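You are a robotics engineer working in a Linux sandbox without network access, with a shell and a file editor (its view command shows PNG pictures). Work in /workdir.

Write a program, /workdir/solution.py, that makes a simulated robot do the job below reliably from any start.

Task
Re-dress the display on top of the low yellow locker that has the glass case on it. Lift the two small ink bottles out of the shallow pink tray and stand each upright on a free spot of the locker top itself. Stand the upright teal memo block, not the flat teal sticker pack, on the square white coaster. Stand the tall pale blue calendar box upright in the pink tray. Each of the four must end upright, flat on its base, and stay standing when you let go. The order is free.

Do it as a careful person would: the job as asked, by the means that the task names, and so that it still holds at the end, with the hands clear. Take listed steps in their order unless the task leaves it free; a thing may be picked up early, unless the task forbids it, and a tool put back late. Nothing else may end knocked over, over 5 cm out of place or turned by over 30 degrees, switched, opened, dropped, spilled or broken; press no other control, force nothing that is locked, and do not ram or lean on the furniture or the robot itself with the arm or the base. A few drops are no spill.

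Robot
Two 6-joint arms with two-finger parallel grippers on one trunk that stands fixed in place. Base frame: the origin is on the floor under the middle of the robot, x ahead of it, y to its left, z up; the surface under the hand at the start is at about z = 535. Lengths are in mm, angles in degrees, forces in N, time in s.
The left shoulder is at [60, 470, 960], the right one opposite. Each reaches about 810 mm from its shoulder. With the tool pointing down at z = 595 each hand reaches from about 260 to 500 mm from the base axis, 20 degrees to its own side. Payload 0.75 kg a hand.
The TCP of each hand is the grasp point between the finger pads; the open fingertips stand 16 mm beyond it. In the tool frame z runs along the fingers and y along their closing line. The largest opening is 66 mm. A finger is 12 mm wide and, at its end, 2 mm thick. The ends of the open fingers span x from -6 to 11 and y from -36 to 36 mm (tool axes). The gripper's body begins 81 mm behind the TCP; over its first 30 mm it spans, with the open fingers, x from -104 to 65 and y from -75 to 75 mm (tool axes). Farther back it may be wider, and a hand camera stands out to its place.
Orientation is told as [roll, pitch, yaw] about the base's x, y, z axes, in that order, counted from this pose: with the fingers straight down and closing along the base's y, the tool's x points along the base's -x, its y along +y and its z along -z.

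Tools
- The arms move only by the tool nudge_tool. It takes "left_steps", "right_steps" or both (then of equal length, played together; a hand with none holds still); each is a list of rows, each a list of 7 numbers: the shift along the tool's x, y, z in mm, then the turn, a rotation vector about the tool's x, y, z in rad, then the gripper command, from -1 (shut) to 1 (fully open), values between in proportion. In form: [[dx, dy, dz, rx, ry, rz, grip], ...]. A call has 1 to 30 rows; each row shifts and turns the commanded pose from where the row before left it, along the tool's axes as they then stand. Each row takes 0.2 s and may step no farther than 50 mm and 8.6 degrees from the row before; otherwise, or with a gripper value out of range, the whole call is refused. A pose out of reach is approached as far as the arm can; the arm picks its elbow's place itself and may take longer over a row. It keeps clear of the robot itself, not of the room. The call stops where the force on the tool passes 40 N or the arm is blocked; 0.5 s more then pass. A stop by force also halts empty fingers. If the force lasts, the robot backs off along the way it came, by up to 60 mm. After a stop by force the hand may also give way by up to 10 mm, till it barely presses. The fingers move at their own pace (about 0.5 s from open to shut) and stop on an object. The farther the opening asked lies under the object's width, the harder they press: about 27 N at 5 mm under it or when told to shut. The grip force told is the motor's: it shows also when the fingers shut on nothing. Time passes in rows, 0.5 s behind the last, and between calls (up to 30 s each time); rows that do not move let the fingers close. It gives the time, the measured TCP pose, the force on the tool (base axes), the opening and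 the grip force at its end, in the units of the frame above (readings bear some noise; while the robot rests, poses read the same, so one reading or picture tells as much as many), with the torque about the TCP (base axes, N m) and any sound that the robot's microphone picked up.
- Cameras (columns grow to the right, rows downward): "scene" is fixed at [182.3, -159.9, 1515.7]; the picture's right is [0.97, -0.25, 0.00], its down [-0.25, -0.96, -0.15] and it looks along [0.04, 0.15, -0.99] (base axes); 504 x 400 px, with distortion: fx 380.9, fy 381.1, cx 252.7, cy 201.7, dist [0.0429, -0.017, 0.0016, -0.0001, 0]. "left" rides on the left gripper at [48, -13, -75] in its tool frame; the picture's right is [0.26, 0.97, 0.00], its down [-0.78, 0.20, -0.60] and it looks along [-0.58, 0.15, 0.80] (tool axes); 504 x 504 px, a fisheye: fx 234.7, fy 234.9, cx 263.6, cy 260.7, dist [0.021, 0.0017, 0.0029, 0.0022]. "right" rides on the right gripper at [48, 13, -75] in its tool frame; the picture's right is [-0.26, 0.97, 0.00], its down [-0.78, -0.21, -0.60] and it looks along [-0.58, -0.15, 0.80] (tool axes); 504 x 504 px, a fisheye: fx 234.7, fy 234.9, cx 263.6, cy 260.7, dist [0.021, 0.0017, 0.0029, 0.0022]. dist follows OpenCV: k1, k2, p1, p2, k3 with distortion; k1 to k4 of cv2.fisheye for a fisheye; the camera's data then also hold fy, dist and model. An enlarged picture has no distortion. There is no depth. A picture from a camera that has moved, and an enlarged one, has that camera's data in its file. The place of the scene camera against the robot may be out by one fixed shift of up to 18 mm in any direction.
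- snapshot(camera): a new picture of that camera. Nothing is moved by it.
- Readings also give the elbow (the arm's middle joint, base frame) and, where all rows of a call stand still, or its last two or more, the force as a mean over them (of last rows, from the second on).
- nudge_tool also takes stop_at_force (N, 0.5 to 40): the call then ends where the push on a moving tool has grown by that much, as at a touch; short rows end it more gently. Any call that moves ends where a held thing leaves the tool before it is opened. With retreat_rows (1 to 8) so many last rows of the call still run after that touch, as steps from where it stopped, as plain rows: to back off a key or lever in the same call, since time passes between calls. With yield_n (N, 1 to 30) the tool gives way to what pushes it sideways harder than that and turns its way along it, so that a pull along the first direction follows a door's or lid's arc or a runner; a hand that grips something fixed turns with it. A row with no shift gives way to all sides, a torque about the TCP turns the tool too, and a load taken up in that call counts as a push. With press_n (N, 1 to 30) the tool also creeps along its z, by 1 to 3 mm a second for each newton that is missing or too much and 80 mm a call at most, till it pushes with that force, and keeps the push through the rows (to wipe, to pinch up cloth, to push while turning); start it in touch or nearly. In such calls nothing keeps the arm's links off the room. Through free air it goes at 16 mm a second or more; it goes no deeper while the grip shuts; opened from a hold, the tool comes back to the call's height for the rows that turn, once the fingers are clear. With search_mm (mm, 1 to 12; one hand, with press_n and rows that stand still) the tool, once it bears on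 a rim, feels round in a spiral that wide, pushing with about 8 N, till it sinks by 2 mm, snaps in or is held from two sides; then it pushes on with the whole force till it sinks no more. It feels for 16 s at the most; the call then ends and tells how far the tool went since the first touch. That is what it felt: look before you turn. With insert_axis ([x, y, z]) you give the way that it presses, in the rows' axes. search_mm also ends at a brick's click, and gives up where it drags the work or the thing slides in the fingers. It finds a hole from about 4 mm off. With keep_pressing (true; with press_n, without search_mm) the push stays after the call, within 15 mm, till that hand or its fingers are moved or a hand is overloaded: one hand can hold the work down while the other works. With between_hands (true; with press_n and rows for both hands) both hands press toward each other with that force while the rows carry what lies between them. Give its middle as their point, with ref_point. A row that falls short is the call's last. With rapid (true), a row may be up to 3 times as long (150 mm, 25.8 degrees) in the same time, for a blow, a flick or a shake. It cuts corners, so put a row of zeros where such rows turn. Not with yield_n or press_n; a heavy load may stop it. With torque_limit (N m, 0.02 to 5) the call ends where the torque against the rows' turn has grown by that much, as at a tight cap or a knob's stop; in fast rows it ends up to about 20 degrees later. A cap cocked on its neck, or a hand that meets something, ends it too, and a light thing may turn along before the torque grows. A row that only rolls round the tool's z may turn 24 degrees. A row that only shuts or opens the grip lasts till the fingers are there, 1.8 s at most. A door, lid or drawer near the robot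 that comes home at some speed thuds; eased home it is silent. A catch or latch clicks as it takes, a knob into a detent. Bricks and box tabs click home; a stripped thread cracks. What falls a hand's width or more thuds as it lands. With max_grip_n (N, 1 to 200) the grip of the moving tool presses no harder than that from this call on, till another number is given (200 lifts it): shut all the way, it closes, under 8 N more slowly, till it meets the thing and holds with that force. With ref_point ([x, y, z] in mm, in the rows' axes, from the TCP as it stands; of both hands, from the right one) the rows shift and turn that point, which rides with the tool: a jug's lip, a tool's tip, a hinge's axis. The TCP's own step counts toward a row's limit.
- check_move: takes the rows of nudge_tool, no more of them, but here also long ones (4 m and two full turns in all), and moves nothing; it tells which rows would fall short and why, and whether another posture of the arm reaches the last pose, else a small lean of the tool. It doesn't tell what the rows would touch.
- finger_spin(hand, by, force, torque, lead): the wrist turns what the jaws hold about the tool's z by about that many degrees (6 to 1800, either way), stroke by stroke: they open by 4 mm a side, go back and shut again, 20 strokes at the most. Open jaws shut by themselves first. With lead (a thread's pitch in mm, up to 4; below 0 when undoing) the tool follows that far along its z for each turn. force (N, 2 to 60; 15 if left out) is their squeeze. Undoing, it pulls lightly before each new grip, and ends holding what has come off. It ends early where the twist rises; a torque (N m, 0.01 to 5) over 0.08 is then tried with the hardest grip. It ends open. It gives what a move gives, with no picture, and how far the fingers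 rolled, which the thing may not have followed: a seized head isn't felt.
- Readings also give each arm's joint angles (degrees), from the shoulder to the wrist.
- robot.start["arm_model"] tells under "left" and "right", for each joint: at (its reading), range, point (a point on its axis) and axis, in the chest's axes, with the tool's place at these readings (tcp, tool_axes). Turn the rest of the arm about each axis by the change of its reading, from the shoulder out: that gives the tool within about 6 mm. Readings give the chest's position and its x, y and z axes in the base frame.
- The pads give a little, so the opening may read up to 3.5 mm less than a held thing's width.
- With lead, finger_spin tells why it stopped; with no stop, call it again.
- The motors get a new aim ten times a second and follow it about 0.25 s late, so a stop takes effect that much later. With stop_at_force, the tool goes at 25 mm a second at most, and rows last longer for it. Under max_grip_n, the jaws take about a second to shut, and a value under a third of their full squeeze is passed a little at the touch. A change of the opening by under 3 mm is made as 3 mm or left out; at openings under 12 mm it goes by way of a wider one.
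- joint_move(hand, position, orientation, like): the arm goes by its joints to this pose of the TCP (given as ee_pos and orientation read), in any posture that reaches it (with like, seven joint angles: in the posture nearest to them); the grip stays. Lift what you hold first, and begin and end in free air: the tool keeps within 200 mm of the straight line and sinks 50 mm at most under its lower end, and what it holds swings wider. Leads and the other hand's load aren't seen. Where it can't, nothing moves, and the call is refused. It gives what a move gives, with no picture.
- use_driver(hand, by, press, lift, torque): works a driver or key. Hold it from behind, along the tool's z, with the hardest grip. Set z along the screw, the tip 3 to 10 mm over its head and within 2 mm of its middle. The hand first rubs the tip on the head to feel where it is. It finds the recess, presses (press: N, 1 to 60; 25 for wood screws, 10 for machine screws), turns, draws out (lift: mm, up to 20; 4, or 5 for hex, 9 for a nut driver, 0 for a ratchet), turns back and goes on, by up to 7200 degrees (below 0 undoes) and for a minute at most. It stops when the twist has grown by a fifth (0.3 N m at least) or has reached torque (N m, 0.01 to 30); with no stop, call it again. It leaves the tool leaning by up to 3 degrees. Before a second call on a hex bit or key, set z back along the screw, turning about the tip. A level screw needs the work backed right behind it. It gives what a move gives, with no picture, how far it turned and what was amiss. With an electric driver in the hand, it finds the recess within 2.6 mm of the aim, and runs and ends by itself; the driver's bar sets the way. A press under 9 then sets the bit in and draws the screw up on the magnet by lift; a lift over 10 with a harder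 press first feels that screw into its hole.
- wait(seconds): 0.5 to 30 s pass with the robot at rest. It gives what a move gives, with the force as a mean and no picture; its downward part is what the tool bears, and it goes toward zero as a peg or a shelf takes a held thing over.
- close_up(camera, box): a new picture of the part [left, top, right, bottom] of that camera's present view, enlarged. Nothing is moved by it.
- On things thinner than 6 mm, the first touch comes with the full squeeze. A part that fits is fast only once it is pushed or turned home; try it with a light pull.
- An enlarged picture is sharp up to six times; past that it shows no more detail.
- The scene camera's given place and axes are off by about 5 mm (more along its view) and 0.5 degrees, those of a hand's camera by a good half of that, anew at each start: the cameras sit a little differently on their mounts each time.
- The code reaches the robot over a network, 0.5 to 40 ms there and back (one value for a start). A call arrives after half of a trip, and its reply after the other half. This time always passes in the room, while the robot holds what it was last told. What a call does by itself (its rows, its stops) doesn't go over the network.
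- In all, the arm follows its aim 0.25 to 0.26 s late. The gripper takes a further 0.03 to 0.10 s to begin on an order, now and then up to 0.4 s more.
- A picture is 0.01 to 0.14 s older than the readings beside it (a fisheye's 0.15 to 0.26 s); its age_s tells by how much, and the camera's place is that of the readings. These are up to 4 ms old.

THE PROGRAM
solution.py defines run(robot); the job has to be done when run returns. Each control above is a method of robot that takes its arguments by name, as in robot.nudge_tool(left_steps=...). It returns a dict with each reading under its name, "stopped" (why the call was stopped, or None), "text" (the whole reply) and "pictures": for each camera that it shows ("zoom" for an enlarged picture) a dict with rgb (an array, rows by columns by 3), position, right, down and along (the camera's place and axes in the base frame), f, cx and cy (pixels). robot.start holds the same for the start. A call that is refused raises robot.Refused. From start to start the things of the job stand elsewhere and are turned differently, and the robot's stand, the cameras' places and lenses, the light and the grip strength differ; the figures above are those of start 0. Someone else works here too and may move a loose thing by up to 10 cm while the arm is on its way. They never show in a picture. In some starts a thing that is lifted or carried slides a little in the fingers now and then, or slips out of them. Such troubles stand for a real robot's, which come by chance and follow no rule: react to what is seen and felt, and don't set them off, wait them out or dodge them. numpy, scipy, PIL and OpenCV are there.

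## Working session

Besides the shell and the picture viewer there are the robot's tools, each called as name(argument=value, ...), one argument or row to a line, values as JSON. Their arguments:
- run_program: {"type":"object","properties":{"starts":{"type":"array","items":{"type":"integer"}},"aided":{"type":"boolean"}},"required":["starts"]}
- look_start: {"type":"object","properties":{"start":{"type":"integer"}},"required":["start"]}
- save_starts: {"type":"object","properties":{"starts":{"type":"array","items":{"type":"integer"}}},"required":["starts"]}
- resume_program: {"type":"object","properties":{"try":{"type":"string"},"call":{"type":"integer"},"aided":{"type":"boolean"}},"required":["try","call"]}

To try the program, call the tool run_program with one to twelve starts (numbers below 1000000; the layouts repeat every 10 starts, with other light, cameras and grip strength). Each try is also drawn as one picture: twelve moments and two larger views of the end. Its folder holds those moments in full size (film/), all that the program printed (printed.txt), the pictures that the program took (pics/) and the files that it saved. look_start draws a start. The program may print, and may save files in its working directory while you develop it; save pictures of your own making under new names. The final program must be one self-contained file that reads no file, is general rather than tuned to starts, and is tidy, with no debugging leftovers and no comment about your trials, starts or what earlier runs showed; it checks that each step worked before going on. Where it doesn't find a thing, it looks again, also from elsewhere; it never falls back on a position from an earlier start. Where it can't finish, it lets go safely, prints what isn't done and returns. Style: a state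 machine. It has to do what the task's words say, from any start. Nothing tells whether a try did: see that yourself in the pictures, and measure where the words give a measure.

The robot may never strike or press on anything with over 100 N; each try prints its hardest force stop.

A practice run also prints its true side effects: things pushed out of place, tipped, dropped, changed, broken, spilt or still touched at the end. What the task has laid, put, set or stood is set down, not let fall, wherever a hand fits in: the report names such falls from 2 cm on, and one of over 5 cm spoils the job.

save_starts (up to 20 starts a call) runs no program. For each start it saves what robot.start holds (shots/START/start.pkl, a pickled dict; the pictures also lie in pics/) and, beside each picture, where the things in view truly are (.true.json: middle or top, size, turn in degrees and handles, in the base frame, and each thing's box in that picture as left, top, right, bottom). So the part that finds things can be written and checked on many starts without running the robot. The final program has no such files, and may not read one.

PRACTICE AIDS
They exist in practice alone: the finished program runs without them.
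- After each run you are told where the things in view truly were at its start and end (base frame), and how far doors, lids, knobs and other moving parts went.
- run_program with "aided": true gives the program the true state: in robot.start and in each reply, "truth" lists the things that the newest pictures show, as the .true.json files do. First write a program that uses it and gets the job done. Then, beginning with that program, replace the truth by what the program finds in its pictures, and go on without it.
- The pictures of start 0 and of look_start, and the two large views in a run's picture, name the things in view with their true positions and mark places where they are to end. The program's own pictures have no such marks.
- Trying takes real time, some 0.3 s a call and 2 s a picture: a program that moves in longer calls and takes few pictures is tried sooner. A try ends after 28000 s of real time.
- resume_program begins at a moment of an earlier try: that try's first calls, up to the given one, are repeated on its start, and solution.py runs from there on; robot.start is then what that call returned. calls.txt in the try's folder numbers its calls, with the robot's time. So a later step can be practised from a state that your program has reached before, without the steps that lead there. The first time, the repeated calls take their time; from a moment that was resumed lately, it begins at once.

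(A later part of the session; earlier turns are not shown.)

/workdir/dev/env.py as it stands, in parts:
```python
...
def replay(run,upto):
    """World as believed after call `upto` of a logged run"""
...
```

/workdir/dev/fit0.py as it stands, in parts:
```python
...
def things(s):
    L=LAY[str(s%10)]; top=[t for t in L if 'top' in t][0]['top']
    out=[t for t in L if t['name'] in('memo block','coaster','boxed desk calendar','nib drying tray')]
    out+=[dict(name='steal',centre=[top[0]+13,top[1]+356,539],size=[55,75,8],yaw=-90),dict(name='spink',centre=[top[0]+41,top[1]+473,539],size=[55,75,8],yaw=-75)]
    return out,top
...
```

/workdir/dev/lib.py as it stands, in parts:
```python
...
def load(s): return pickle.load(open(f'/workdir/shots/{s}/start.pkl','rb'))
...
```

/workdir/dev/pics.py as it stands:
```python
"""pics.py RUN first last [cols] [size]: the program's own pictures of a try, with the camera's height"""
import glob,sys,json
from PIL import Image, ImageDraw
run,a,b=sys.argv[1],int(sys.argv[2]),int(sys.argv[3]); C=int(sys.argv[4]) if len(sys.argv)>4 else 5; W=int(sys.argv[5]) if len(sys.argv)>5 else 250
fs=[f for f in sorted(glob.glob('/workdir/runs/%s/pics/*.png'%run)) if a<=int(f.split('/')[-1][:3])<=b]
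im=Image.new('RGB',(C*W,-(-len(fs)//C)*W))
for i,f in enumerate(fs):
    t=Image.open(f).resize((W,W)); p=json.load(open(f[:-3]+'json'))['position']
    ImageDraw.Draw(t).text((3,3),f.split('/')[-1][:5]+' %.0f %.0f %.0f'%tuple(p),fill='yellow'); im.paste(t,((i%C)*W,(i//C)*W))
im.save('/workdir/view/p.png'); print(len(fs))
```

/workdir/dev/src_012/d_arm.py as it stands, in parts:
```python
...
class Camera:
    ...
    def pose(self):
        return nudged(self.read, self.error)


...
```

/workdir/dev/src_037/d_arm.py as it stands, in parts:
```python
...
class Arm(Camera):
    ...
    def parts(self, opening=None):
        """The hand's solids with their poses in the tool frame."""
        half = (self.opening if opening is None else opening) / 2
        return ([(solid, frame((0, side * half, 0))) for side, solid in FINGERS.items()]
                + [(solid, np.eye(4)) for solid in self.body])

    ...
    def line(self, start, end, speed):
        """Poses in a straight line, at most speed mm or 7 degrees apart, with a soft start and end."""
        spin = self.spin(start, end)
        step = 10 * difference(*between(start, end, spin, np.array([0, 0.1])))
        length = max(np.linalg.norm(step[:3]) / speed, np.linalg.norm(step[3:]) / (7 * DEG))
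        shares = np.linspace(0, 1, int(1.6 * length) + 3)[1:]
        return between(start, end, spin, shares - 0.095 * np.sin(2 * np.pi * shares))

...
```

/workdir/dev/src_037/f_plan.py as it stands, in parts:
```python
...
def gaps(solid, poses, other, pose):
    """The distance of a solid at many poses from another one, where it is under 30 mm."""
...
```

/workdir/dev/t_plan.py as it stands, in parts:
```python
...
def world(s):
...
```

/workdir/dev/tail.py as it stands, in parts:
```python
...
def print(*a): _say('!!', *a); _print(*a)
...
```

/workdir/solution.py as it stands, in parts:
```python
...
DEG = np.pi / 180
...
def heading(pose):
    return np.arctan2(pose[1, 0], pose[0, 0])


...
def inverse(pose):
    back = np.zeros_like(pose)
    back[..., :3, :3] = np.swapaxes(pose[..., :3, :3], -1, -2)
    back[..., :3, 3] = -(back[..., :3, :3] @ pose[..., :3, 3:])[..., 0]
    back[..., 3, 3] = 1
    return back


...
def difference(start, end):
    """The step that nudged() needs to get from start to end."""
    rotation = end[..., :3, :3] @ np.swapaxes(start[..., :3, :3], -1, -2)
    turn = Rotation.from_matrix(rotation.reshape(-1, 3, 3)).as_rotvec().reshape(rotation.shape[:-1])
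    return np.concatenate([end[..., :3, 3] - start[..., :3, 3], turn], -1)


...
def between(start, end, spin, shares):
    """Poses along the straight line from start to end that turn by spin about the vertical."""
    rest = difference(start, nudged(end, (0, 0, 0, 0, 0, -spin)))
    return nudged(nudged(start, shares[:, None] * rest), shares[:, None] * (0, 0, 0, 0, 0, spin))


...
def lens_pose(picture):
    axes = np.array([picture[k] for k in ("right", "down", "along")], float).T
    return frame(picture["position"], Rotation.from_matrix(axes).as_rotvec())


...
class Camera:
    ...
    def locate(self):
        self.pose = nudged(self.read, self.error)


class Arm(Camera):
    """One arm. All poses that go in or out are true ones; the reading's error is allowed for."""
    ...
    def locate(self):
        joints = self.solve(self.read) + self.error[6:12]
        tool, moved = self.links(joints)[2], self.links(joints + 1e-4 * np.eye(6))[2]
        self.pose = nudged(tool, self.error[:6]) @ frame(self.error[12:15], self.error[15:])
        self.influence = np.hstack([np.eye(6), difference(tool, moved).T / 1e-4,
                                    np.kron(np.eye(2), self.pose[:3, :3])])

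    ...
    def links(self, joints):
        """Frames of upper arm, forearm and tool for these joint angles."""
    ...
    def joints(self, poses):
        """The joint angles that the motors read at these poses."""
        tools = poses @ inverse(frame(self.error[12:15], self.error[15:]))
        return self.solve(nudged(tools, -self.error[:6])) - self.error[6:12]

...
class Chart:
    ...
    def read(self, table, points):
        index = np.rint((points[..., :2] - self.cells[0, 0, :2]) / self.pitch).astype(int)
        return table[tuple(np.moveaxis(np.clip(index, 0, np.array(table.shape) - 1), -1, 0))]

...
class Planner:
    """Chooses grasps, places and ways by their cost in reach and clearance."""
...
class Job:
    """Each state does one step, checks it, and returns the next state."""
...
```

```bash
cd /workdir; cat src/e_world.py
```

```text
# --------------------------------------------------------------------- world

class Chart:
    """Where the locker top is bare, and where something other than the known things stands."""

    pitch = 4.0
    cells = vec(*np.meshgrid(np.arange(150, 720, pitch), np.arange(-700, 700, pitch), indexing="ij"), TOP)
    clutter_height = 105.0
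    overhang = 8.0  # a lid or a handle may stand out this far
    least = 60  # cells; a smaller patch is shade or noise

    def __init__(self):
        self.seen, self.bare = np.zeros((2,) + self.cells.shape[:2])
        self.faced = np.zeros(self.seen.shape, bool)  # in some picture, even if behind a known thing
        self.to_clutter = self.to_doubt = self.to_unknown = np.zeros_like(self.seen)

    def add(self, view, things, inland):
        screens = [(solid, thing.pose, 9) for thing in things
                   for solid in (thing.shown[1:] if thing.furniture else thing.solids)]
        steep = unit(view.eye - self.cells)[..., 2] > 0.6
        seen = (inland > 15) & (view.pixel(self.cells)[..., 0] < 3.5) & steep
        seen[seen] = view.sees(self.cells[seen])
        self.faced |= seen
        seen[seen] = view.sees(self.cells[seen], screens)
        light = np.log(view.sample(cv2.GaussianBlur(view.rgb[..., 1], (0, 0), 0.7), self.cells) + 12)
        lines = seen & (cv2.morphologyEx(light, cv2.MORPH_BLACKHAT, np.ones((9, 9))) > 0.17)
        covered = seen & (view.sample(view.colours["yellow"], self.cells) < 0.3)
        for patch in patches(covered | lines, 5):  # glass shows only by its frame and its contents
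            if (patch & covered).sum() > self.least:
                covered = covered | hull(patch)
        self.seen += seen
        self.bare += seen & ~covered
        clutter = np.zeros_like(seen)
        for patch in patches(self.bare < 0.5 * self.seen, 3):
            clutter |= patch & (patch.sum() > self.least)
        clutter |= (cv2.dilate(clutter.astype(np.uint8), np.ones((31, 31))) > 0) & (inland > 15) & ~self.faced
        self.to_clutter, self.to_doubt, self.to_unknown = (
            self.pitch * cv2.distanceTransform(free.astype(np.uint8), cv2.DIST_L2, 3).clip(0, 250)
            for free in (~clutter, ~clutter & (self.seen > 0), self.faced | (inland <= 30)))

    def forget(self, thing):
        """What was taken for clutter round here may have been this thing."""
        near = np.linalg.norm(self.cells - thing.pose[:3, 3], axis=-1) < 150
        near &= self.bare < 0.5 * self.seen
        self.seen[near] = self.bare[near] = self.faced[near] = 0

    def read(self, table, points):
        index = np.rint((points[..., :2] - self.cells[0, 0, :2]) / self.pitch).astype(int)
        return table[tuple(np.moveaxis(np.clip(index, 0, np.array(table.shape) - 1), -1, 0))]

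    def crowding(self, points):
        """A cost for bringing sets of points near the clutter or down where no camera has looked."""
        over = points[..., 2] - TOP - self.clutter_height
        clutter = np.maximum(self.read(self.to_clutter, points) - self.overhang, over).min(-1)
        unknown = np.maximum(self.read(self.to_unknown, points), over).min(-1)
        return closeness(clutter - 4, 35) + 6 * ramp(unknown, 20, 0)


ARM_DOUBT = np.r_[3, 3, 3, np.array([0.4, 0.4, 0.6, 0.7, 0.5, 0.8, 2.4, 2.2, 2.4]) * DEG,
                  2.5, 2.5, 2.5, np.array([0.4, 0.4, 0.4]) * DEG]
SURE = 0.65  # a thing is confirmed when this share of its visible outline matches


class World:
    """Where the things stand and how far each camera is off, with one joint covariance."""

    def __init__(self, robot):
        self.robot = robot
        self.arms = [Arm(robot, name) for name in HANDS]
        self.scene = Camera("scene", frame((350, -100, TOP)), robot.start["pictures"]["scene"])
        self.things = {thing.name: thing for thing in make_things()}
        self.chart = Chart()
        self.slots, size = {}, 0
        for member in [*self.things.values(), self.scene, *self.arms]:
            self.slots[member] = slice(size, size + (18 if member in self.arms else 6))
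            size = self.slots[member].stop
        self.spread = np.eye(size)
        self.doubt(self.scene, (2, 2, 10), 0.6, afresh=True)
        shared = np.zeros((size, 2))  # the scene camera sets the frame, so both arms are off alike in it
        for arm in self.arms:
            self.spread[self.slots[arm], self.slots[arm]] = np.diag(ARM_DOUBT ** 2)
            shared[self.slots[arm]][:2] = 14 * np.eye(2)
        self.spread += shared @ shared.T

    @property
    def known(self):
        return [thing for thing in self.things.values() if thing.known]

    def holder(self, thing):
        return next((arm for arm in self.arms if arm.load is thing), None)

    def doubt(self, member, shift, degrees, afresh=False):
        """Add to the uncertainty of a pose."""
        slot = slice(self.slots[member].start, self.slots[member].start + 6)
        if afresh:
            self.spread[slot] = self.spread[:, slot] = 0
        sigma = np.r_[np.ones(3) * shift, np.ones(3) * degrees * DEG]
        self.spread[slot, slot] += np.diag(sigma ** 2)

    def put(self, thing, pose):
        """Start over with this pose for the thing."""
        thing.pose, thing.known = pose, True
        thing.dropped |= pose[2, 2] < 0.5 and not self.holder(thing)
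        if self.holder(thing):
            thing.hold = inverse(self.holder(thing).pose) @ pose
            self.doubt(thing, (2, 3, 2), 1 if thing.small else 3, afresh=True)
        elif thing.furniture:
            self.doubt(thing, (15, 15, 0.5), (0.1, 0.1, 1), afresh=True)
        elif thing.name.endswith("glass"):
            self.doubt(thing, (15, 15, 2), (1, 2, 15), afresh=True)
        elif thing.handled and not thing.small:
            self.doubt(thing, (15, 15, 2), (2, 2, 15), afresh=True)
        else:
            self.doubt(thing, (15, 15, 0.5), (0.3, 0.3, 15), afresh=True)

    def attach(self, arm, thing):
        """The fingers have closed on the thing, which centres it and squares it more or less."""
        arm.load = thing
        hold = inverse(arm.pose) @ thing.pose
        across = np.argmax(np.abs(hold[1, :3]))
        if across < 2 and np.argmin(np.abs(np.subtract(thing.size[:2], arm.opening + 1))) != across:
            hold, across = hold @ flat(0, 0, 0, np.pi / 2), 1 - across
        axis = hold[:3, across] * np.sign(hold[1, across])
        skew = np.cross(axis, (0, 1, 0))
        hold[:3, 3] -= axis * (axis @ placed(hold, thing.solids[0].centre[None])[0])
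        self.put(thing, arm.pose @ frame(turn=skew / 2) @ hold)
        self.doubt(thing, 0, np.abs(skew) / 2 / DEG)
        thing.sure_hold, thing.grain = thing.hold, None

    def detach(self, arm):
        """The fingers have let go; the thing is taken to rest where it was held."""
        self.refresh()
        thing, arm.load = arm.load, None
        if thing:
            stance = thing.stances()[0 if thing.pose[2, 2] > 0.7 else -1]
            spot = thing.pose @ inverse(stance)
            self.put(thing, flat(*spot[:2, 3], self.floor(spot[None, :3, 3])[0], heading(spot)) @ stance)

    def refresh(self):
        """Let held things ride with their hands."""
        for arm in self.arms:
            if arm.load:
                arm.load.pose = arm.pose @ arm.load.hold

    def shift(self, step):
        for member, slot in self.slots.items():
            if isinstance(member, Camera):
                member.error = member.error + step[slot]
                member.locate()
            elif self.holder(member):
                member.hold = frame(step[slot][:3], step[slot][3:]) @ member.hold
            elif member.known:
                member.pose = nudged(member.pose, step[slot])
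        self.refresh()

    def floor(self, points):
        """The height of what a thing would stand on at these points."""
        height = np.full(points.shape[:-1], TOP)
        for base in (self.things["tray"], self.things["coaster"]):
            if base.known:
                probe = vec(points[..., 0], points[..., 1], TOP + 2)
                height[base.solids[0].distance(base.pose, probe) < 0] = TOP + 4
        return height

    def inland(self, points):
        """How far these points lie from the long edges of the locker top."""
        locker = self.things["locker"]
        return LOCKER_DEPTH / 2 - np.abs(placed(inverse(locker.pose), points)[..., 0])

    # --- looking

    def look(self, camera, wanted=(), doubted=None):
        """Take a picture and bring everything up to date; wanted things are sought everywhere."""
        view = View(self.robot.snapshot(camera=camera.name)["pictures"][camera.name])
        self.refresh()
        before = {thing: thing.pose for thing in self.known}
        self.digest(camera, view, wanted, doubted)
        for thing in self.known:
            if not (thing.furniture or self.holder(thing)):
                thing.astray = not thing.in_sight and (thing.astray or (thing is doubted and thing.evidence < -0.08))
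                if thing not in before or offset(before[thing], thing.pose) > 20:
                    self.chart.forget(thing)
        if self.things["locker"].known:
            self.chart.add(view, self.known, self.inland(Chart.cells))

    def digest(self, camera, view, wanted=(), doubted=None):
        if camera in self.arms:
            camera.align(view.eye)
            way = min(np.linalg.norm(difference(camera.last_look, camera.read) * (1, 1, 1, 200, 200, 100)), 200)
            self.doubt(camera, 0.3 + 0.01 * way, 0.1 + 0.003 * way)
            camera.last_look = camera.read
        self.refresh()
        held = camera.load if camera in self.arms else None
        if held:  # between the flat pads it mainly slides and pitches
            self.aim(camera, view)
            held.steady = held.grain is None or self.unmoved(view, held) or (held.small and self.track(view, held))
            self.doubt(held, (1, 0.2, 1) if held.steady else (2, 0.3, 4),
                       np.array([1, 2, 1]) * (0.15 if held.small else 0.7))
        for thing in self.known:
            if not self.holder(thing):
                self.doubt(thing, (0.3, 0.3, 0), (0, 0, 0.3))
        spread, total = self.fit(camera, view)
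        for thing in self.things.values():
            if not thing.known:
                sought = (thing in wanted or thing is doubted) and (thing.furniture or self.things["locker"].known)
            elif self.holder(thing):
                sought = thing is held and not (thing.steady or thing.small)
            elif thing is doubted:
                sought = not thing.beyond_doubt
            else:
                sought = (thing.astray or thing.evidence < -0.06) and not thing.furniture
            for pose in self.search(view, thing) if sought else ():
                spread, total = self.retry(camera, view, thing, pose, total) or (spread, total)
                if thing.known and thing.beyond_doubt:
                    break
            if thing.small and (sought or thing is doubted) and camera in self.arms and not held:
                pose = self.second_opinion(view, thing)
                if pose is not None:
                    self.shift(-total)
                    self.put(thing, pose)
                    spread, total = self.fit(camera, view)
        self.spread = spread
        if held and held.beyond_doubt:
            held.sure_hold = held.hold
        if held and (held.steady or held.evidence > 0):
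            held.grain = view.grain(1)

    def unmoved(self, view, thing):
        """Whether the held thing's edges lie where they did in the hand's earlier picture."""
        own = cv2.dilate(view.mask([(solid, thing.pose) for solid in thing.shown]), np.ones((5, 5)))
        own *= cv2.erode(self.free(view, thing), np.ones((7, 7)))
        before, now = (grain[own > 0] for grain in (thing.grain, view.grain(1)))
        return np.vdot(before, now).real > 0.46 * np.linalg.norm(before) * np.linalg.norm(now)

    def track(self, view, thing):
        """Find a bottle that has moved in the fingers by its edges: from so near, it mirrors all colours."""
        score, pose = view.trace(thing, self.candidates(view, thing, None), self.free(view, thing),
                                 freedom=(2, 2, 2, 0.05, 0.05, 0.04), stickiness=0.075)
        if score > 0.4 and offset(thing.pose, pose) > 6:
            self.put(thing, pose)
        return score > 0.4

    def second_opinion(self, view, thing):
        """A bottle's pose, if its edges show that it stands or lies otherwise than its colours suggest."""
        seen = thing.known and thing.visible > 0.15 and thing.sighting > 0.2
        guess = thing.pose if seen or thing.pose is None else next(self.search(view, thing), None)
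        if guess is None:
            return None
        x, y, yaw = grid(*[np.arange(-18, 19, 3)] * 2, np.arange(0, 360, 15) * DEG)
        spots = placed(guess, vec(0, 0, [28])) + vec(x, y, 0)
        level = flat(spots[:, 0], spots[:, 1], self.floor(spots), yaw)
        poses = np.concatenate([level[yaw < np.pi]] + [level @ rest for rest in thing.rests()[1:]])
        score, pose = view.trace(thing, poses, self.free(view, thing),
                                 freedom=(2, 2, 0, 0, 0, 0.12), stickiness=0.02)
        if seen and thing.upright:
            changed = pose[2, 2] < 0.5 or abs(np.sin(2 * (heading(pose) - heading(thing.pose)))) > 0.45
        else:
            changed = not seen or offset(thing.pose, pose) > 25
        return pose if changed and score > 0.38 else None

    def retry(self, camera, view, thing, pose, total):
        """Fit the picture again with the thing at this pose; undo that unless it then matches better."""
        margin = 0.02 if self.holder(thing) else 0.08 + 0.1 * (pose[2, 2] < 0.5 and not thing.small)
        if thing.known and not self.holder(thing):  # things seldom move far
            margin += 0.12 * ramp(np.linalg.norm((pose - thing.pose)[:3, 3]), 90, 130)
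        needed = max(0.02, thing.evidence * thing.known) + margin
        newcomer = None if self.holder(thing) or (thing.known and pose is thing.pose) else thing
        before = [dict(vars(member)) for member in self.slots], self.spread.copy()
        self.shift(-total)
        self.put(thing, pose)
        result = self.fit(camera, view, newcomer)
        if thing.sighting >= 0.2 if thing.furniture else thing.sighting >= SURE and thing.evidence >= needed:
            return result
        for member, state in zip(self.slots, before[0]):
            vars(member).update(state)
        self.spread = before[1]
        self.aim(camera, view)
        return None

    def aim(self, camera, view):
        """Put the picture where its camera is believed to be, and note what the robot hides."""
        view.pose = camera.pose @ camera.mount
        view.screens = [(RAIL_SHADOW, camera.pose, 3)] if camera in self.arms else []
        for arm in self.arms:
            grow = 3 if arm is camera else 14
            view.screens += [(solid, arm.pose @ pose, grow) for solid, pose in arm.parts()
                             if solid.distance(arm.pose @ pose, view.eye[None]) > grow + 1]
            view.screens += [(LINK, pose, grow) for pose in arm.links(arm.joints(arm.pose))[:2]]

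    def blends(self, view, solid, points, outward, strict):
        """Where the solid's colour goes on beyond its outline and what is behind may account for that.

        That is any known thing and, unless strict, whatever is not the bare top."""
        margin = 3 * outward * view.pixel(points)
        colour = view.colours[solid.colour]
        blends = np.minimum(view.sample(colour, points + margin), view.sample(colour, points - margin)) > 0.5
        if blends.any():
            rays = (points + margin - view.eye)[blends]
            behind = view.eye + rays * (TOP + 1 - view.eye[2]) / np.minimum(rays[:, 2:], -1)
            plain = view.sees(behind, [(other, thing.pose, 0) for thing in self.known for other in thing.solids
                                       if other is not solid and thing.name != "tray" and not thing.furniture])
            if not strict:
                plain &= (self.inland(behind) > 5) & (self.chart.read(self.chart.to_clutter, behind) > 40)
            blends[blends] = ~plain
        return blends

    def clear_outline(self, view, thing, solid, strict):
        """The points of the solid's outline that can show, their outward directions, and its full length."""
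        points, outward, rim = solid.outline(thing.pose, view.eye)
        whole = rim.sum()
        screens = [(other, owner.pose, 0.5 if owner is thing else 1.5)
                   for owner in self.known for other in owner.shown if other is not solid]
        rim[rim] = view.sees(points[rim] + (0, 0, 2.5), screens)
        if rim.any() and not thing.furniture:
            rim[rim] = ~self.blends(view, solid, points[rim], outward[rim], strict)
        return points[rim], outward[rim], whole

    def measure(self, camera, view, reach, newcomer):
        """Rows of the linear system: how far each visible bit of outline is off, in pixels."""
        self.aim(camera, view)
        rows, gaps, noise = [np.zeros((0, len(self.spread)))], [[]], [[]]
        for thing in self.known:
            whole = shown = matched = 0
            for solid in thing.shown if self.holder(thing) in (None, camera) else ():
                points, outward, length = self.clear_outline(view, thing, solid, thing is newcomer)
                whole += length
                if not len(points):
                    continue
                gap, found = view.edges(solid.colour, points, outward, reach)
                pixel = view.pixel(points)
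                row = np.zeros((len(points), len(self.spread)))
                by_camera = leverage(camera.pose, points, outward) / pixel
                if self.holder(thing):
                    row[:, self.slots[thing]] = by_camera @ np.kron(np.eye(2), camera.pose[:3, :3])
                else:
                    row[:, self.slots[thing]] = leverage(thing.pose, points, outward) / pixel
                    row[:, self.slots[camera]] = -by_camera @ camera.influence
                sigma = np.hypot(0.5, solid.roughness / pixel[:, 0])
                shown += len(points)
                matched += (found & (np.abs(gap) < 2 * sigma + 0.3)).sum()
                rows.append(row[found])
                gaps.append(gap[found])
                noise.append(sigma[found])
            thing.visible, thing.sighting = shown / max(whole, 1), matched / max(shown, 1)
        return np.vstack(rows), np.concatenate(gaps), np.concatenate(noise)

    def fit(self, camera, view, newcomer=None):
        """Move all poses till the outlines match the picture. Gives the covariance and the change."""
        prior = np.linalg.inv(self.spread)
        total = np.zeros(len(prior))
        for reach in (5, 4, 3, 3) if camera is self.scene else (24, 18, 12, 8, 5, 4, 4):
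            rows, gaps, noise = self.measure(camera, view, reach, newcomer)
            step = np.zeros(len(prior))
            for _ in range(4):
                misfit = (gaps - rows @ step) / np.maximum(2 * noise, reach / 2 - 1)
                weighted = rows.T / (2 * noise * (1 + misfit ** 2)) ** 2
                information = prior + weighted @ rows
                step = np.linalg.solve(information, weighted @ gaps - prior @ total)
            self.shift(step)
            total += step
        self.measure(camera, view, 4, newcomer)
        return np.linalg.inv(information), total

    def candidates(self, view, thing, image):
        """Poses in which the thing might be, going by where its colour shows."""
        if thing.furniture:
            x, y = grid(np.arange(340, 560, 5), np.arange(-400, 200, 7))
            return flat(x, y, TOP, 0)
        if self.holder(thing):
            swing = np.arange(-80, 81, 8) if thing.small else np.arange(-28, 29, 4)
            along, down, pitch, roll = grid(np.arange(-24, 25, 4), np.arange(-12, 45, 4), swing, [-14, -7, 0, 7, 14])
            holds = frame(vec(along, 0, down), vec(roll, pitch, 0) * DEG) @ thing.sure_hold
            pads = vec(0, 0, [-8, 2, 12])
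            gripped = np.min([solid.distance(holds, pads).min(-1) for solid in thing.hard], 0) < 4
            return self.holder(thing).pose @ holds[gripped]
        pitch = 3 if thing.small else 5
        x, y = grid(np.arange(150, 700, pitch), np.arange(-600, 600, pitch))
        spots = vec(x, y, TOP)
        spots = spots[(self.inland(spots) > 10) & (view.pixel(spots)[:, 0] < thing.shown[-1].radius / 7.5)]
        near = self.things["tray"].pose if thing.pose is None and thing.small else thing.pose
        if near is not None:
            spots = spots[np.linalg.norm(spots - near[:3, 3], axis=1) < 200]
        if thing.size:
            spots[:, 2] = self.floor(spots)
        solid, poses = thing.shown[-1], []
        inner, outer = (solid.centre + k * (solid.corners - solid.centre) for k in (0.7, 1 + 20 / solid.radius))
        for rest in thing.rests():
            period = thing.period if rest[2, 2] > 0.9 else 2 * np.pi
            for yaw in np.arange(0, period - 0.01, 8 * DEG):
                turn = flat(0, 0, 0, yaw) @ rest
                filled = view.sample(image, spots[:, None] + placed(turn, inner)).mean(1)
                likely, filled = spots[filled > 0.25], filled[filled > 0.25]
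                around = view.sample(image, likely[:, None] + placed(turn, outer)).mean(1)
                poses.append(frame(likely[np.argsort(around / 2 - filled)[:120]]) @ turn)
        return np.concatenate(poses)

    def free(self, view, thing):
        """The pixels that neither the robot nor another thing accounts for."""
        taken = [(solid, other.pose) for other in self.known for solid in other.shown
                 if other is not thing and other.evidence > -0.1 and not other.furniture
                 and not (thing.size and other.name == "tray") and not self.holder(thing)]
        return view.inside * cv2.erode(1 - view.mask(taken + [screen[:2] for screen in view.screens]), None)

    def search(self, view, thing):
        """Poses worth trying: the one believed, then a few unlike ones that explain the picture better."""
        if thing.known and thing.sighting > 0.2:
            yield thing.pose
        free = self.free(view, thing)
        poses = self.candidates(view, thing, view.colours[thing.shown[-1].colour] * free)
        if not len(poses):
            return
        scores = view.likeness(thing, poses, free) - 0.1 * (poses[:, 2, 2] < 0.5)
        if thing.hint is None and scores.max() > 0.25:
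            thing.hint = poses[np.argmax(scores)]
        least = 0.06 if thing.furniture else 0.45 if thing.pose is None else 0.3
        if thing.known:
            least = max(least, view.likeness(thing, thing.pose[None], free)[0] + 0.03)
        for _ in range(1 if thing.furniture else 3):
            if scores.max() <= least:
                return
            best = poses[np.argmax(scores)]
            scores[offset(best, poses) < 15] = 0
            if thing.pose is not None and thing.period > DEG:  # of look-alike turns, the nearest
                turns = best @ flat(0, 0, 0, np.arange(0, 6.2, thing.period))
                best = turns[np.argmin(offset(thing.pose, turns))]
            yield best
```

```bash
cd /workdir; ls runs | tail -15; ls runs/038_start315; cat runs/038_start315/calls.txt | cut -c1-220 | sed -n 45,62p; cat dev/t_rep33.py; cat dev/tail.py
```

```text
037_start1011
037_start1012
037_start1014
037_start1017
037_start40643
038_start310
038_start311
038_start312
038_start313
038_start314
038_start315
038_start316
038_start317
038_start318
038_start319
calls.txt
film
film.png
pics
printed.txt
solution.py
45 90.6 s nudge_tool
46 92.0 s nudge_tool
47 92.0 s snapshot
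48 94.0 s nudge_tool
49 95.7 s nudge_tool
50 98.5 s nudge_tool
51 100.3 s nudge_tool
52 102.6 s nudge_tool
53 106.2 s nudge_tool
54 106.2 s snapshot
55 116.5 s nudge_tool
56 116.5 s snapshot
57 126.1 s nudge_tool
58 130.1 s nudge_tool
59 130.1 s snapshot
60 135.6 s nudge_tool
61 135.6 s snapshot
62 140.0 s nudge_tool
import pickle,json,sys,numpy as np
from PIL import Image
sys.path.insert(0,'/workdir')
from solution import *
np.set_printoptions(precision=1,suppress=True,linewidth=200)
D=np.array([1,1,1,1/DEG,1/DEG,1/DEG])
st=pickle.load(open('/workdir/runs/034_start40643/log.pkl','rb'))['start']
def pic(n,c):
    b='/workdir/runs/033_start40643/pics/%03d_%s'%(n,c); p=json.load(open(b+'.json')); p['rgb']=np.array(Image.open(b+'.png').convert('RGB')); return p
class R:
    start=st
    def snapshot(s,camera): return {'pictures':{camera:s.p}}
r=R(); w=World(r); L,A=w.arms
for a in w.arms: a.read=frame((300,450*a.side,850))@TOOL_DOWN; a.locate()
r.p=pic(4,'scene'); w.look(w.scene,w.things.values())
cal=w.things['calendar box']; tray=w.things['tray']
def go(n,opening,doubted=None):
    r.p=pic(n,'right'); A.read=lens_pose(r.p)@inverse(A.mount); A.opening=opening; A.locate(); 
    if n==133: w.attach(A,cal)
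    w.look(A,doubted=doubted)
    if n>=131: print(n,'read rpy',Rotation.from_matrix((A.read@TOOL_DOWN)[:3,:3]).as_euler('xyz',degrees=True),A.read[:3,3],'| cal in tray',difference(np.eye(4),inverse(tray.pose)@cal.pose)*D,'hold',difference(np.eye(4),cal.hold@frame(turn=(0,np.pi,0)))*D if cal.hold is not None else '', '%d/%d'%(cal.sighting*100,cal.visible*100),'tray %d/%d'%(tray.sighting*100,tray.visible*100))
for n in (7,10,12): go(n,66)
for t in w.things.values():
    if t.small: t.known=False
for n in (124,126,129,131): go(n,66,cal)
for n in (133,136,139,141,143,145,147): go(n,44.5)
for n in (155,162,165): go(n,45.5)


# ======================= development logging =======================
import pickle as _pk, time as _tm, traceback as _tb
_LOG = []; _TXT = []
def _say(*a): _TXT.append(' '.join(str(x) for x in a))
np.set_printoptions(precision=1, suppress=True, linewidth=200)
_D = np.array([1, 1, 1, 1 / DEG, 1 / DEG, 1 / DEG])
class _Rec:
    def __init__(s, robot): s._r = robot; s.start = robot.start; s.Refused = robot.Refused
    def __getattr__(s, name):
        def call(**k):
            r = getattr(s._r, name)(**k); d = {a: b for a, b in r.items() if a != 'text'}
            _LOG.append((name, k, d)); return r
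        return call
def _wrap(cls, name, after):
    f = getattr(cls, name)
    def g(self, *a, **k):
        t = _tm.process_time(); r = f(self, *a, **k); after(self, r, _tm.process_time() - t, *a, **k); return r
    g.__name__ = name; setattr(cls, name, g)
def _look(w, r, dt, cam, view, *a, **k):
    _say('#%d look' % len(_LOG), cam.name[0], '%.1fs' % dt, difference(cam.read, cam.pose) * _D, ' '.join('%s %d/%d' % (t.name[:3], t.sighting * 100, t.visible * 100) for t in w.known if t.visible > .1),
         *['hold %s' % (difference(np.eye(4), a.load.hold) * _D) for a in w.arms if a.load])
    _LOG[-1][2]['args'] = (bool(len(a[0])), a[1].name if a[1] else None)
    _LOG[-1][2]['belief'] = dict(view=view.pose, error=cam.error, things={t.name: (t.pose, t.sighting) for t in w.known})
def _follow(a, r, dt, poses, **k):
    d = _LOG[-1][2]
    _say('#%d  move' % len(_LOG), a.name[0], len(poses), poses[-1][:3, 3], 'err', difference(poses[-1], a.pose) * _D, 'F', np.array(d[a.name + '_ft_force']), 'w', a.opening)
def _pick(p, r, dt, thing, base):
    _say('pick', thing.name, '%.1fs cost %.1f' % (dt, r[0]), *([r[1].name, 'at', thing.pose[:3, 3], 'tool z', r[2][:3, 2].round(2).tolist(), 'q', r[1].joints(r[2]) / DEG] if r[0] < BARRED else []))
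_wrap(World, 'digest', _look); _wrap(Arm, 'follow', _follow); _wrap(Planner, 'pick', _pick)
_wrap(World, 'put', lambda w, r, dt, t, p: _say('  put', t.name, p[:3, 3], 'yaw %.0f up %.2f' % (np.arctan2(p[1, 0], p[0, 0]) / DEG, p[2, 2]), ''))
_wrap(Planner, 'route', lambda p, r, dt, arm, goal, *a: _say('  route %.1fs cost %.0f' % (dt, r[0]), *[c[:3, 3].round() for c in r[1] or ()]))
def _state(name):
    f = getattr(Job, name)
    def g(self): _say('==', name); return f(self)
    g.__name__ = name; setattr(Job, name, g)
for _n in STATES: _state(_n)
_print = print
def print(*a): _say('!!', *a); _print(*a)
def run(robot):
    job = Job(_Rec(robot))
    try: job.run()
    except Exception: _say(_tb.format_exc()); _print(_tb.format_exc())
    for t in job.world.known: _say('end', t.name, t.pose[:3, 3], '%.0f' % (np.arctan2(t.pose[1, 0], t.pose[0, 0]) / DEG))
    open('log.txt', 'w').write('\n'.join(_TXT) + '\n')
    _pk.dump(dict(start=dict(robot.start), log=_LOG, chart=(job.world.chart.seen, job.world.chart.bare)), open('log.pkl', 'wb'))
```

```bash
cd /workdir; ls runs/038_start315/pics | grep png | head -60 | tr '\n' ' '; ls runs/038_start315/film; cat runs/038_start315/printed.txt | head -30; python3 dev/pics.py 038_start315 60 76 3 420
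```

```text
000_left.png 000_right.png 000_scene.png 004_scene.png 007_right.png 011_right.png 015_right.png 019_right.png 021_right.png 025_right.png 028_right.png 030_right.png 032_right.png 035_right.png 037_right.png 039_right.png 042_right.png 044_right.png 047_right.png 049_right.png 054_right.png 059_right.png 068_right.png 071_right.png 075_right.png 078_right.png 080_right.png 083_right.png 087_right.png 090_right.png 092_right.png 094_right.png 096_right.png 099_right.png 101_right.png 103_right.png 106_right.png 108_right.png 110_right.png 115_right.png 117_right.png 125_right.png 128_right.png 131_right.png 135_scene.png 137_right.png 139_right.png 142_right.png 145_left.png 149_right.png 152_right.png 156_left.png 160_left.png 164_left.png 166_left.png 169_left.png 171_left.png 173_left.png 175_left.png 177_left.png 00_0s.png
01_47s.png
02_99s.png
03_166s.png
04_232s.png
05_317s.png
06_425s.png
07_546s.png
08_630s.png
09_670s.png
10_731s.png
11_733s.png
approach: the calendar box is not seen where it should be
approach: the calendar box is not seen where it should be
approach: the calendar box is not seen where it should be
approach: the calendar box is not seen where it should be
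approach: the calendar box is not seen where it should be
approach: the calendar box is not seen where it should be
approach: the calendar box is not seen where it should be
approach: the calendar box is not seen where it should be
approach: the calendar box is not seen where it should be
approach: the calendar box is not seen where it should be
Not done: the calendar box does not stand on the tray.
3
```

View /workdir/view/p.png

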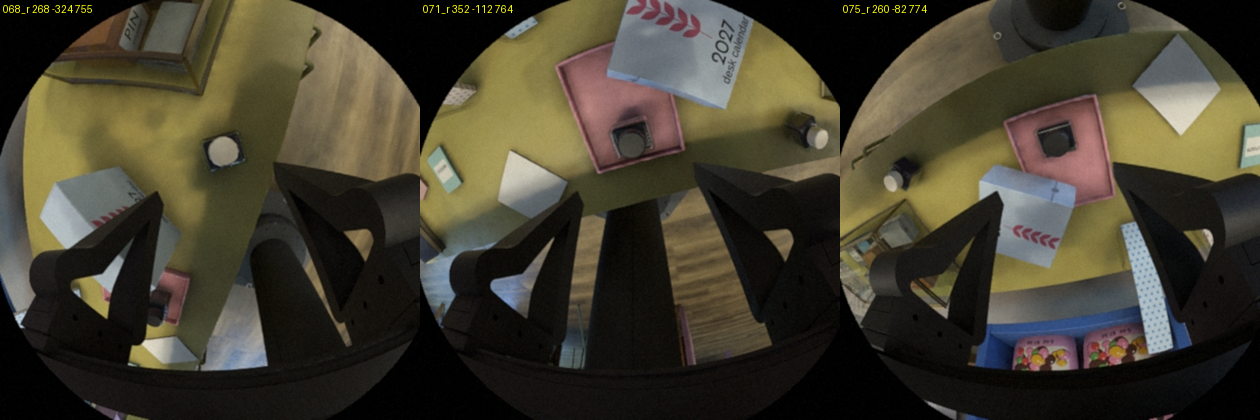

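```bash
cd /workdir; cat > dev/replay.py <<'EOF'
"""Replays the pictures of a final-build try through the program, with ideal arms in between.
usage: replay.py RUN LASTPIC [module]"""
import pickle,json,sys,glob,os,importlib.util,numpy as np
from PIL import Image
run,last=sys.argv[1],int(sys.argv[2])
path=sys.argv[3] if len(sys.argv)>3 else f'/workdir/runs/{run}/solution.py'
spec=importlib.util.spec_from_file_location('sol',path); S=importlib.util.module_from_spec(spec); spec.loader.exec_module(S)
globals().update({k:v for k,v in vars(S).items() if not k.startswith('__') and k!='run'})
np.set_printoptions(precision=1,suppress=True,linewidth=200)
D=np.array([1,1,1,1/DEG,1/DEG,1/DEG])
n=int(run.split('start')[1])
st=pickle.load(open(f'/workdir/shots/{n}/start.pkl','rb'))
files=sorted(glob.glob(f'/workdir/runs/{run}/pics/*.png'))[3:]
class Stop(BaseException): pass
class R:
    start=st
    class Refused(Exception): pass
    def snapshot(s,camera):
        f=files.pop(0); k=int(os.path.basename(f)[:3])
        if k>last: raise Stop
        assert camera in f,(camera,f)
        p=json.load(open(f[:-4]+'.json')); p['rgb']=np.array(Image.open(f).convert('RGB'))
        for a in job.world.arms:
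            if a.name==camera:
                was=a.pose; a.read=lens_pose(p)@inverse(a.mount); a.locate()
                print('pic',k,camera,'off the replayed pose by',difference(was,a.pose)*D)
        return {'pictures':{camera:p}}
job=Job(R())
def follow(a,poses):
    a.trace=poses
    a.read=a.links(a.joints(poses[-1]))[2]; a.locate()
    print('   move',a.name,len(poses),poses[-1][:3,3],'top',poses[:,2,3].max().round())
def set_grip(a,o):
    if o==0:
        t=job.thing; h=inverse(a.pose)@t.pose; o=t.size[np.argmax(np.abs(h[1,:3]))]-1
    a.opening=o
Arm.follow=follow; Arm.set_grip=set_grip
r0=Planner.route
def route(p,arm,goal,*a):
    r=r0(p,arm,goal,*a)
    if not a:
        print('   route cost %.0f from'%r[0],arm.pose[:3,3].round(),*[c[:3,3].round() for c in r[1] or ()],'load' if arm.load else '')
        job.last_route=(arm,arm.pose,r[1],{t.name:t.pose for t in job.world.known})
    return r
Planner.route=route
try: job.run()
except Stop: pass
for t in job.world.known: print(t.name,t.pose[:3,3],'%.0f'%(heading(t.pose)/DEG),'top %.0f'%t.top)
if os.environ.get('THEN'): exec(open(os.environ['THEN']).read())
EOF
ls shots | tr '\n' ' ' | head -c 600
```

```text
0 1 10 1000 1001 1002 1003 1004 1005 1006 1007 1008 1009 1010 1011 1012 1013 1014 1015 1016 1017 1018 1019 1020 1021 1022 1023 1024 1025 1026 1027 1028 1029 1030 1031 1032 1033 1034 1035 1036 1037 1038 1039 1040 1041 1042 1043 1044 1045 1046 1047 1048 1049 1050 1051 1052 1053 1054 1055 1056 1057 1058 1059 1060 1061 1062 1063 1064 1065 1066 1067 1068 1069 1070 1071 1072 1073 1074 1075 1076 1077 1078 1079 1080 1081 1082 1083 1084 1085 1086 1087 1088 1089 1090 1091 1092 1093 1094 1095 1096 1097 1098 1099 11 12 13 14 15 16 17 18 19 2 20 21 22 23 24 25 26 27 28 29 3 30 31 32 33 34 35 36 37 38 39 4 
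```

save_starts(
  starts=[311,315],
)

```text
shots/311: start.pkl, pics/000_scene.true.json, pics/000_right.true.json, pics/000_left.true.json
shots/315: start.pkl, pics/000_scene.true.json, pics/000_right.true.json, pics/000_left.true.json
```

```bash
cd /workdir; cat > dev/then1.py <<'EOF'
arm,start,corners,poses=job.last_route
cal=job.things['calendar box']
way=np.concatenate([arm.line(a,b,35) for a,b in zip([start]+corners,corners)])
for p in way:
    g=[gaps(s,(p@l)[None],cal.solids[0],poses['calendar box'])[0] for s,l in arm.parts()]
    print(p[:3,3],'z axis',p[:3,2].round(2).tolist(),'q',arm.joints(p)/DEG,'gaps',np.array(g))
EOF
OMP_NUM_THREADS=1 THEN=dev/then1.py python3 dev/replay.py 038_start315 68 2>&1 | tail -75 | cut -c1-190
```

```text
   move right 6 [ 340.6 -107.5  647. ] top 647.0
pic 30 right off the replayed pose by [ 1.4 -1.4  1.5  0.1 -0.4 -0.1]
   move right 6 [ 306.4 -127.1  647. ] top 648.0
pic 32 right off the replayed pose by [ 0.1  0.3  1.4 -0.1 -0.2  0.2]
   move right 6 [ 272.2 -146.6  647. ] top 649.0
pic 35 right off the replayed pose by [ 0.2  2.8  0.2  0.1 -0.4  0.2]
   move right 6 [ 238.  -166.2  647. ] top 647.0
pic 37 right off the replayed pose by [-0.  -1.   1.4  0.  -0.3 -0.1]
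   move right 6 [ 244.4 -205.1  647. ] top 648.0
pic 39 right off the replayed pose by [-0.9  2.5  0.8 -0.1 -0.2 -0.2]
   move right 6 [ 250.8 -244.   647. ] top 647.0
pic 42 right off the replayed pose by [ 1.   1.1  0.3  0.2 -0.  -0. ]
   move right 6 [ 257.3 -282.9  647. ] top 647.0
pic 44 right off the replayed pose by [ 0.1 -0.2 -0.4 -0.1 -0.3  0.2]
   move right 6 [ 263.7 -321.8  647. ] top 647.0
pic 47 right off the replayed pose by [-0.5  2.1  0.4 -0.1 -0.  -0.1]
   move right 7 [ 263.7 -321.8  600.5] top 644.0
pic 49 right off the replayed pose by [-0.5 -4.6 -0.8 -0.4  0.2 -0.2]
   move right 2 [ 262.9 -321.8  600.9] top 601.0
   move right 3 [ 262.9 -321.8  589.9] top 598.0
pic 54 right off the replayed pose by [ 0.3 -0.  -0.5 -0.2 -0.1  0. ]
   move right 3 [ 263.2 -322.   577.9] top 587.0
pic 59 right off the replayed pose by [ 1.9  0.1 -0.8  0.  -0.2  0. ]
   move right 4 [ 263.3 -321.9  573.2] top 577.0
   move right 4 [ 263.3 -321.9  569.2] top 573.0
   move right 4 [ 263.3 -321.9  565.2] top 569.0
   move right 4 [ 263.3 -321.9  561.2] top 565.0
   move right 4 [ 263.3 -321.9  557.2] top 561.0
   move right 4 [ 263.3 -321.9  553.2] top 557.0
set_down: the white-capped bottle did not come to rest on the locker
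pic 68 right off the replayed pose by [ -8.1  30.1 121.3   0.1  -0.5   0.4]
   move right 18 [ 276.5 -294.3  616.3] top 674.0
   move right 2 [ 276.5 -294.3  612.3] top 614.0
locker [ 400.  -156.5  534.5] 0 top 1435
tray [333.2 -89.2 535.9] -1 top 549
coaster [272.5  80.8 535. ] 38 top 539
memo block [503.1 231.4 535.1] 140 top 635
calendar box [ 349.1 -217.4  534.8] 147 top 645
white-capped bottle [ 275.4 -311.4  545. ] 13 top 601
black-capped bottle [298.1 -89.2 538.8] 88 top 595
teal sticker pack [372.3 226.8 534.9] 90 top 543
tall glass [449.1  95.4 534.9] -1 top 737
low glass [479.2 -14.9 534.5] -2 top 723
[374.9 -87.9 608.9] z axis [0.32, -0.07, -0.95] q [ 56.   15.1  70.5 -32.9  30.7 -96. ] gaps [61.4 45.2 31.9 34.7 46.4 81.3]
[374.9 -87.9 624.5] z axis [0.32, -0.07, -0.95] q [ 56.   17.6  72.1 -32.1  31.5 -96.9] gaps [61.4 50.5 44.6 50.2 46.4 81.3]
[374.9 -87.9 640. ] z axis [0.32, -0.07, -0.95] q [ 56.   20.1  73.6 -31.2  32.3 -97.9] gaps [61.4 51.5 57.3 65.7 55.3 81.4]
[374.9 -87.9 647. ] z axis [0.32, -0.07, -0.95] q [ 56.   21.1  74.2 -30.8  32.7 -98.4] gaps [61.4 52.8 63.3 72.7 33.4 81.4]
[371.  -90.1 647. ] z axis [0.32, -0.08, -0.95] q [ 56.3  21.4  74.8 -31.   33.  -96.3] gaps [58.1 50.  65.6 72.7 33.5 76.7]
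[366.3 -92.8 647. ] z axis [0.31, -0.09, -0.95] q [ 56.7  21.7  75.6 -31.1  33.4 -93.7] gaps [54.1 46.9 68.3 72.8 33.5 70.8]
[359.9 -96.5 647. ] z axis [0.31, -0.11, -0.95] q [ 57.2  22.1  76.6 -31.1  33.9 -90.3] gaps [48.5 41.8 71.4 72.8 35.9 67.6]
[ 351.3 -101.4  647. ] z axis [0.3, -0.12, -0.95] q [ 57.8  22.7  78.  -31.   34.5 -86. ] gaps [41.  35.4 70.7 72.9 42.5 67.5]
[ 340.5 -107.6  647. ] z axis [0.29, -0.15, -0.95] q [ 58.6  23.3  79.6 -30.6  35.2 -80.7] gaps [31.3 28.5 70.1 73.  50.3 67.5]
[ 327.8 -114.9  647. ] z axis [0.27, -0.17, -0.95] q [ 59.5  24.   81.5 -29.8  36.  -74.8] gaps [67.3 20.5 70.2 73.1 58.7 67.5]
[ 313.7 -122.9  647. ] z axis [0.25, -0.2, -0.95] q [ 60.4  24.8  83.6 -28.7  36.7 -68.6] gaps [54.9 11.3 71.  73.2 66.9 67.4]
[ 299.2 -131.2  647. ] z axis [0.23, -0.22, -0.95] q [ 61.3  25.5  85.7 -27.2  37.2 -62.4] gaps [39.1 16.7 76.9 73.3 74.2 67.4]
[ 285.1 -139.3  647. ] z axis [0.2, -0.24, -0.95] q [ 62.2  26.3  87.7 -25.5  37.6 -56.6] gaps [25.3 25.3 76.9 73.4 80.2 67.4]
[ 272.4 -146.5  647. ] z axis [0.18, -0.26, -0.95] q [ 62.9  26.9  89.6 -23.9  37.7 -51.6] gaps [22.8 30.4 75.8 73.5 84.6 67.3]
[ 261.6 -152.7  647. ] z axis [0.16, -0.27, -0.95] q [ 63.4  27.5  91.2 -22.3  37.6 -47.5] gaps [26.1 35.3 70.6 73.6 87.7 67.3]
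[ 253.  -157.6  647. ] z axis [0.14, -0.28, -0.95] q [ 63.9  27.9  92.5 -21.1  37.5 -44.2] gaps [28.6 38.7 69.3 73.7 89.7 67.3]
[ 246.6 -161.3  647. ] z axis [0.13, -0.28, -0.95] q [ 64.2  28.2  93.4 -20.1  37.3 -41.9] gaps [27.6 42.7 68.9 73.7 91.  67.3]
[ 241.8 -164.   647. ] z axis [0.12, -0.29, -0.95] q [ 64.4  28.5  94.2 -19.3  37.2 -40.1] gaps [29.3 44.6 68.  73.8 91.8 67.2]
[ 238.  -166.2  647. ] z axis [0.11, -0.29, -0.95] q [ 64.6  28.7  94.8 -18.7  37.  -38.8] gaps [30.9 45.6 68.  73.8 92.4 67.2]
[ 239.3 -174.   647. ] z axis [0.11, -0.29, -0.95] q [ 63.9  29.2  96.4 -19.5  35.9 -38.5] gaps [27.3 48.3 68.  73.8 87.  67.2]
[ 241.3 -186.2  647. ] z axis [0.11, -0.29, -0.95] q [ 62.8  29.9  98.8 -20.8  34.2 -38.1] gaps [21.3 42.8 68.  73.8 78.6 67.2]
[ 244.4 -205.3  647. ] z axis [0.11, -0.29, -0.95] q [ 61.   30.9 102.4 -23.2  31.6 -37.3] gaps [11.3 44.8 68.  73.8 65.4 67.2]
[ 248.6 -230.3  647. ] z axis [0.11, -0.29, -0.95] q [ 58.4  32.  106.8 -27.   28.3 -35.8] gaps [13.7 49.  68.  73.8 48.2 67.3]
[ 253.1 -257.7  647. ] z axis [0.11, -0.29, -0.95] q [ 55.1  33.  111.2 -32.4  24.9 -33.3] gaps [26.5 64.4 62.5 73.8 35.1 67.3]
[ 257.2 -282.7  647. ] z axis [0.11, -0.29, -0.95] q [ 51.8  33.6 115.  -38.6  22.1 -30. ] gaps [37.4 43.  54.8 73.8 35.1 78.6]
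[ 260.4 -301.7  647. ] z axis [0.11, -0.29, -0.95] q [ 49.   34.  117.6 -44.5  20.2 -26.7] gaps [46.7 57.1 53.  73.8 35.1 92.7]
[ 262.4 -314.   647. ] z axis [0.11, -0.29, -0.95] q [ 47.   34.2 119.2 -48.8  19.1 -24.2] gaps [ 54.2  66.2  53.   73.8  35.1 101.8]
[ 263.7 -321.8  647. ] z axis [0.11, -0.29, -0.95] q [ 45.7  34.3 120.1 -51.8  18.5 -22.4] gaps [ 58.6  72.   55.1  73.8  35.1 107.6]
[ 263.7 -321.8  639.8] z axis [0.11, -0.29, -0.95] q [ 45.7  32.7 119.5 -53.8  18.  -20.3] gaps [ 58.6  72.   48.2  66.6  43.9 107.6]
[ 263.7 -321.8  623.7] z axis [0.11, -0.29, -0.95] q [ 45.7  29.3 117.9 -58.2  17.  -15.5] gaps [ 54.2  72.   35.7  50.6  39.4 107.6]
[ 263.7 -321.8  607.7] z axis [0.11, -0.29, -0.95] q [ 45.7  25.9 116.1 -62.5  16.2 -11. ] gaps [ 51.6  72.   23.2  34.6  39.4 107.7]
[ 263.7 -321.8  600.5] z axis [0.11, -0.29, -0.95] q [ 45.7  24.4 115.2 -64.4  16.   -9. ] gaps [ 48.6  72.1  18.5  35.9  39.4 107.7]
```

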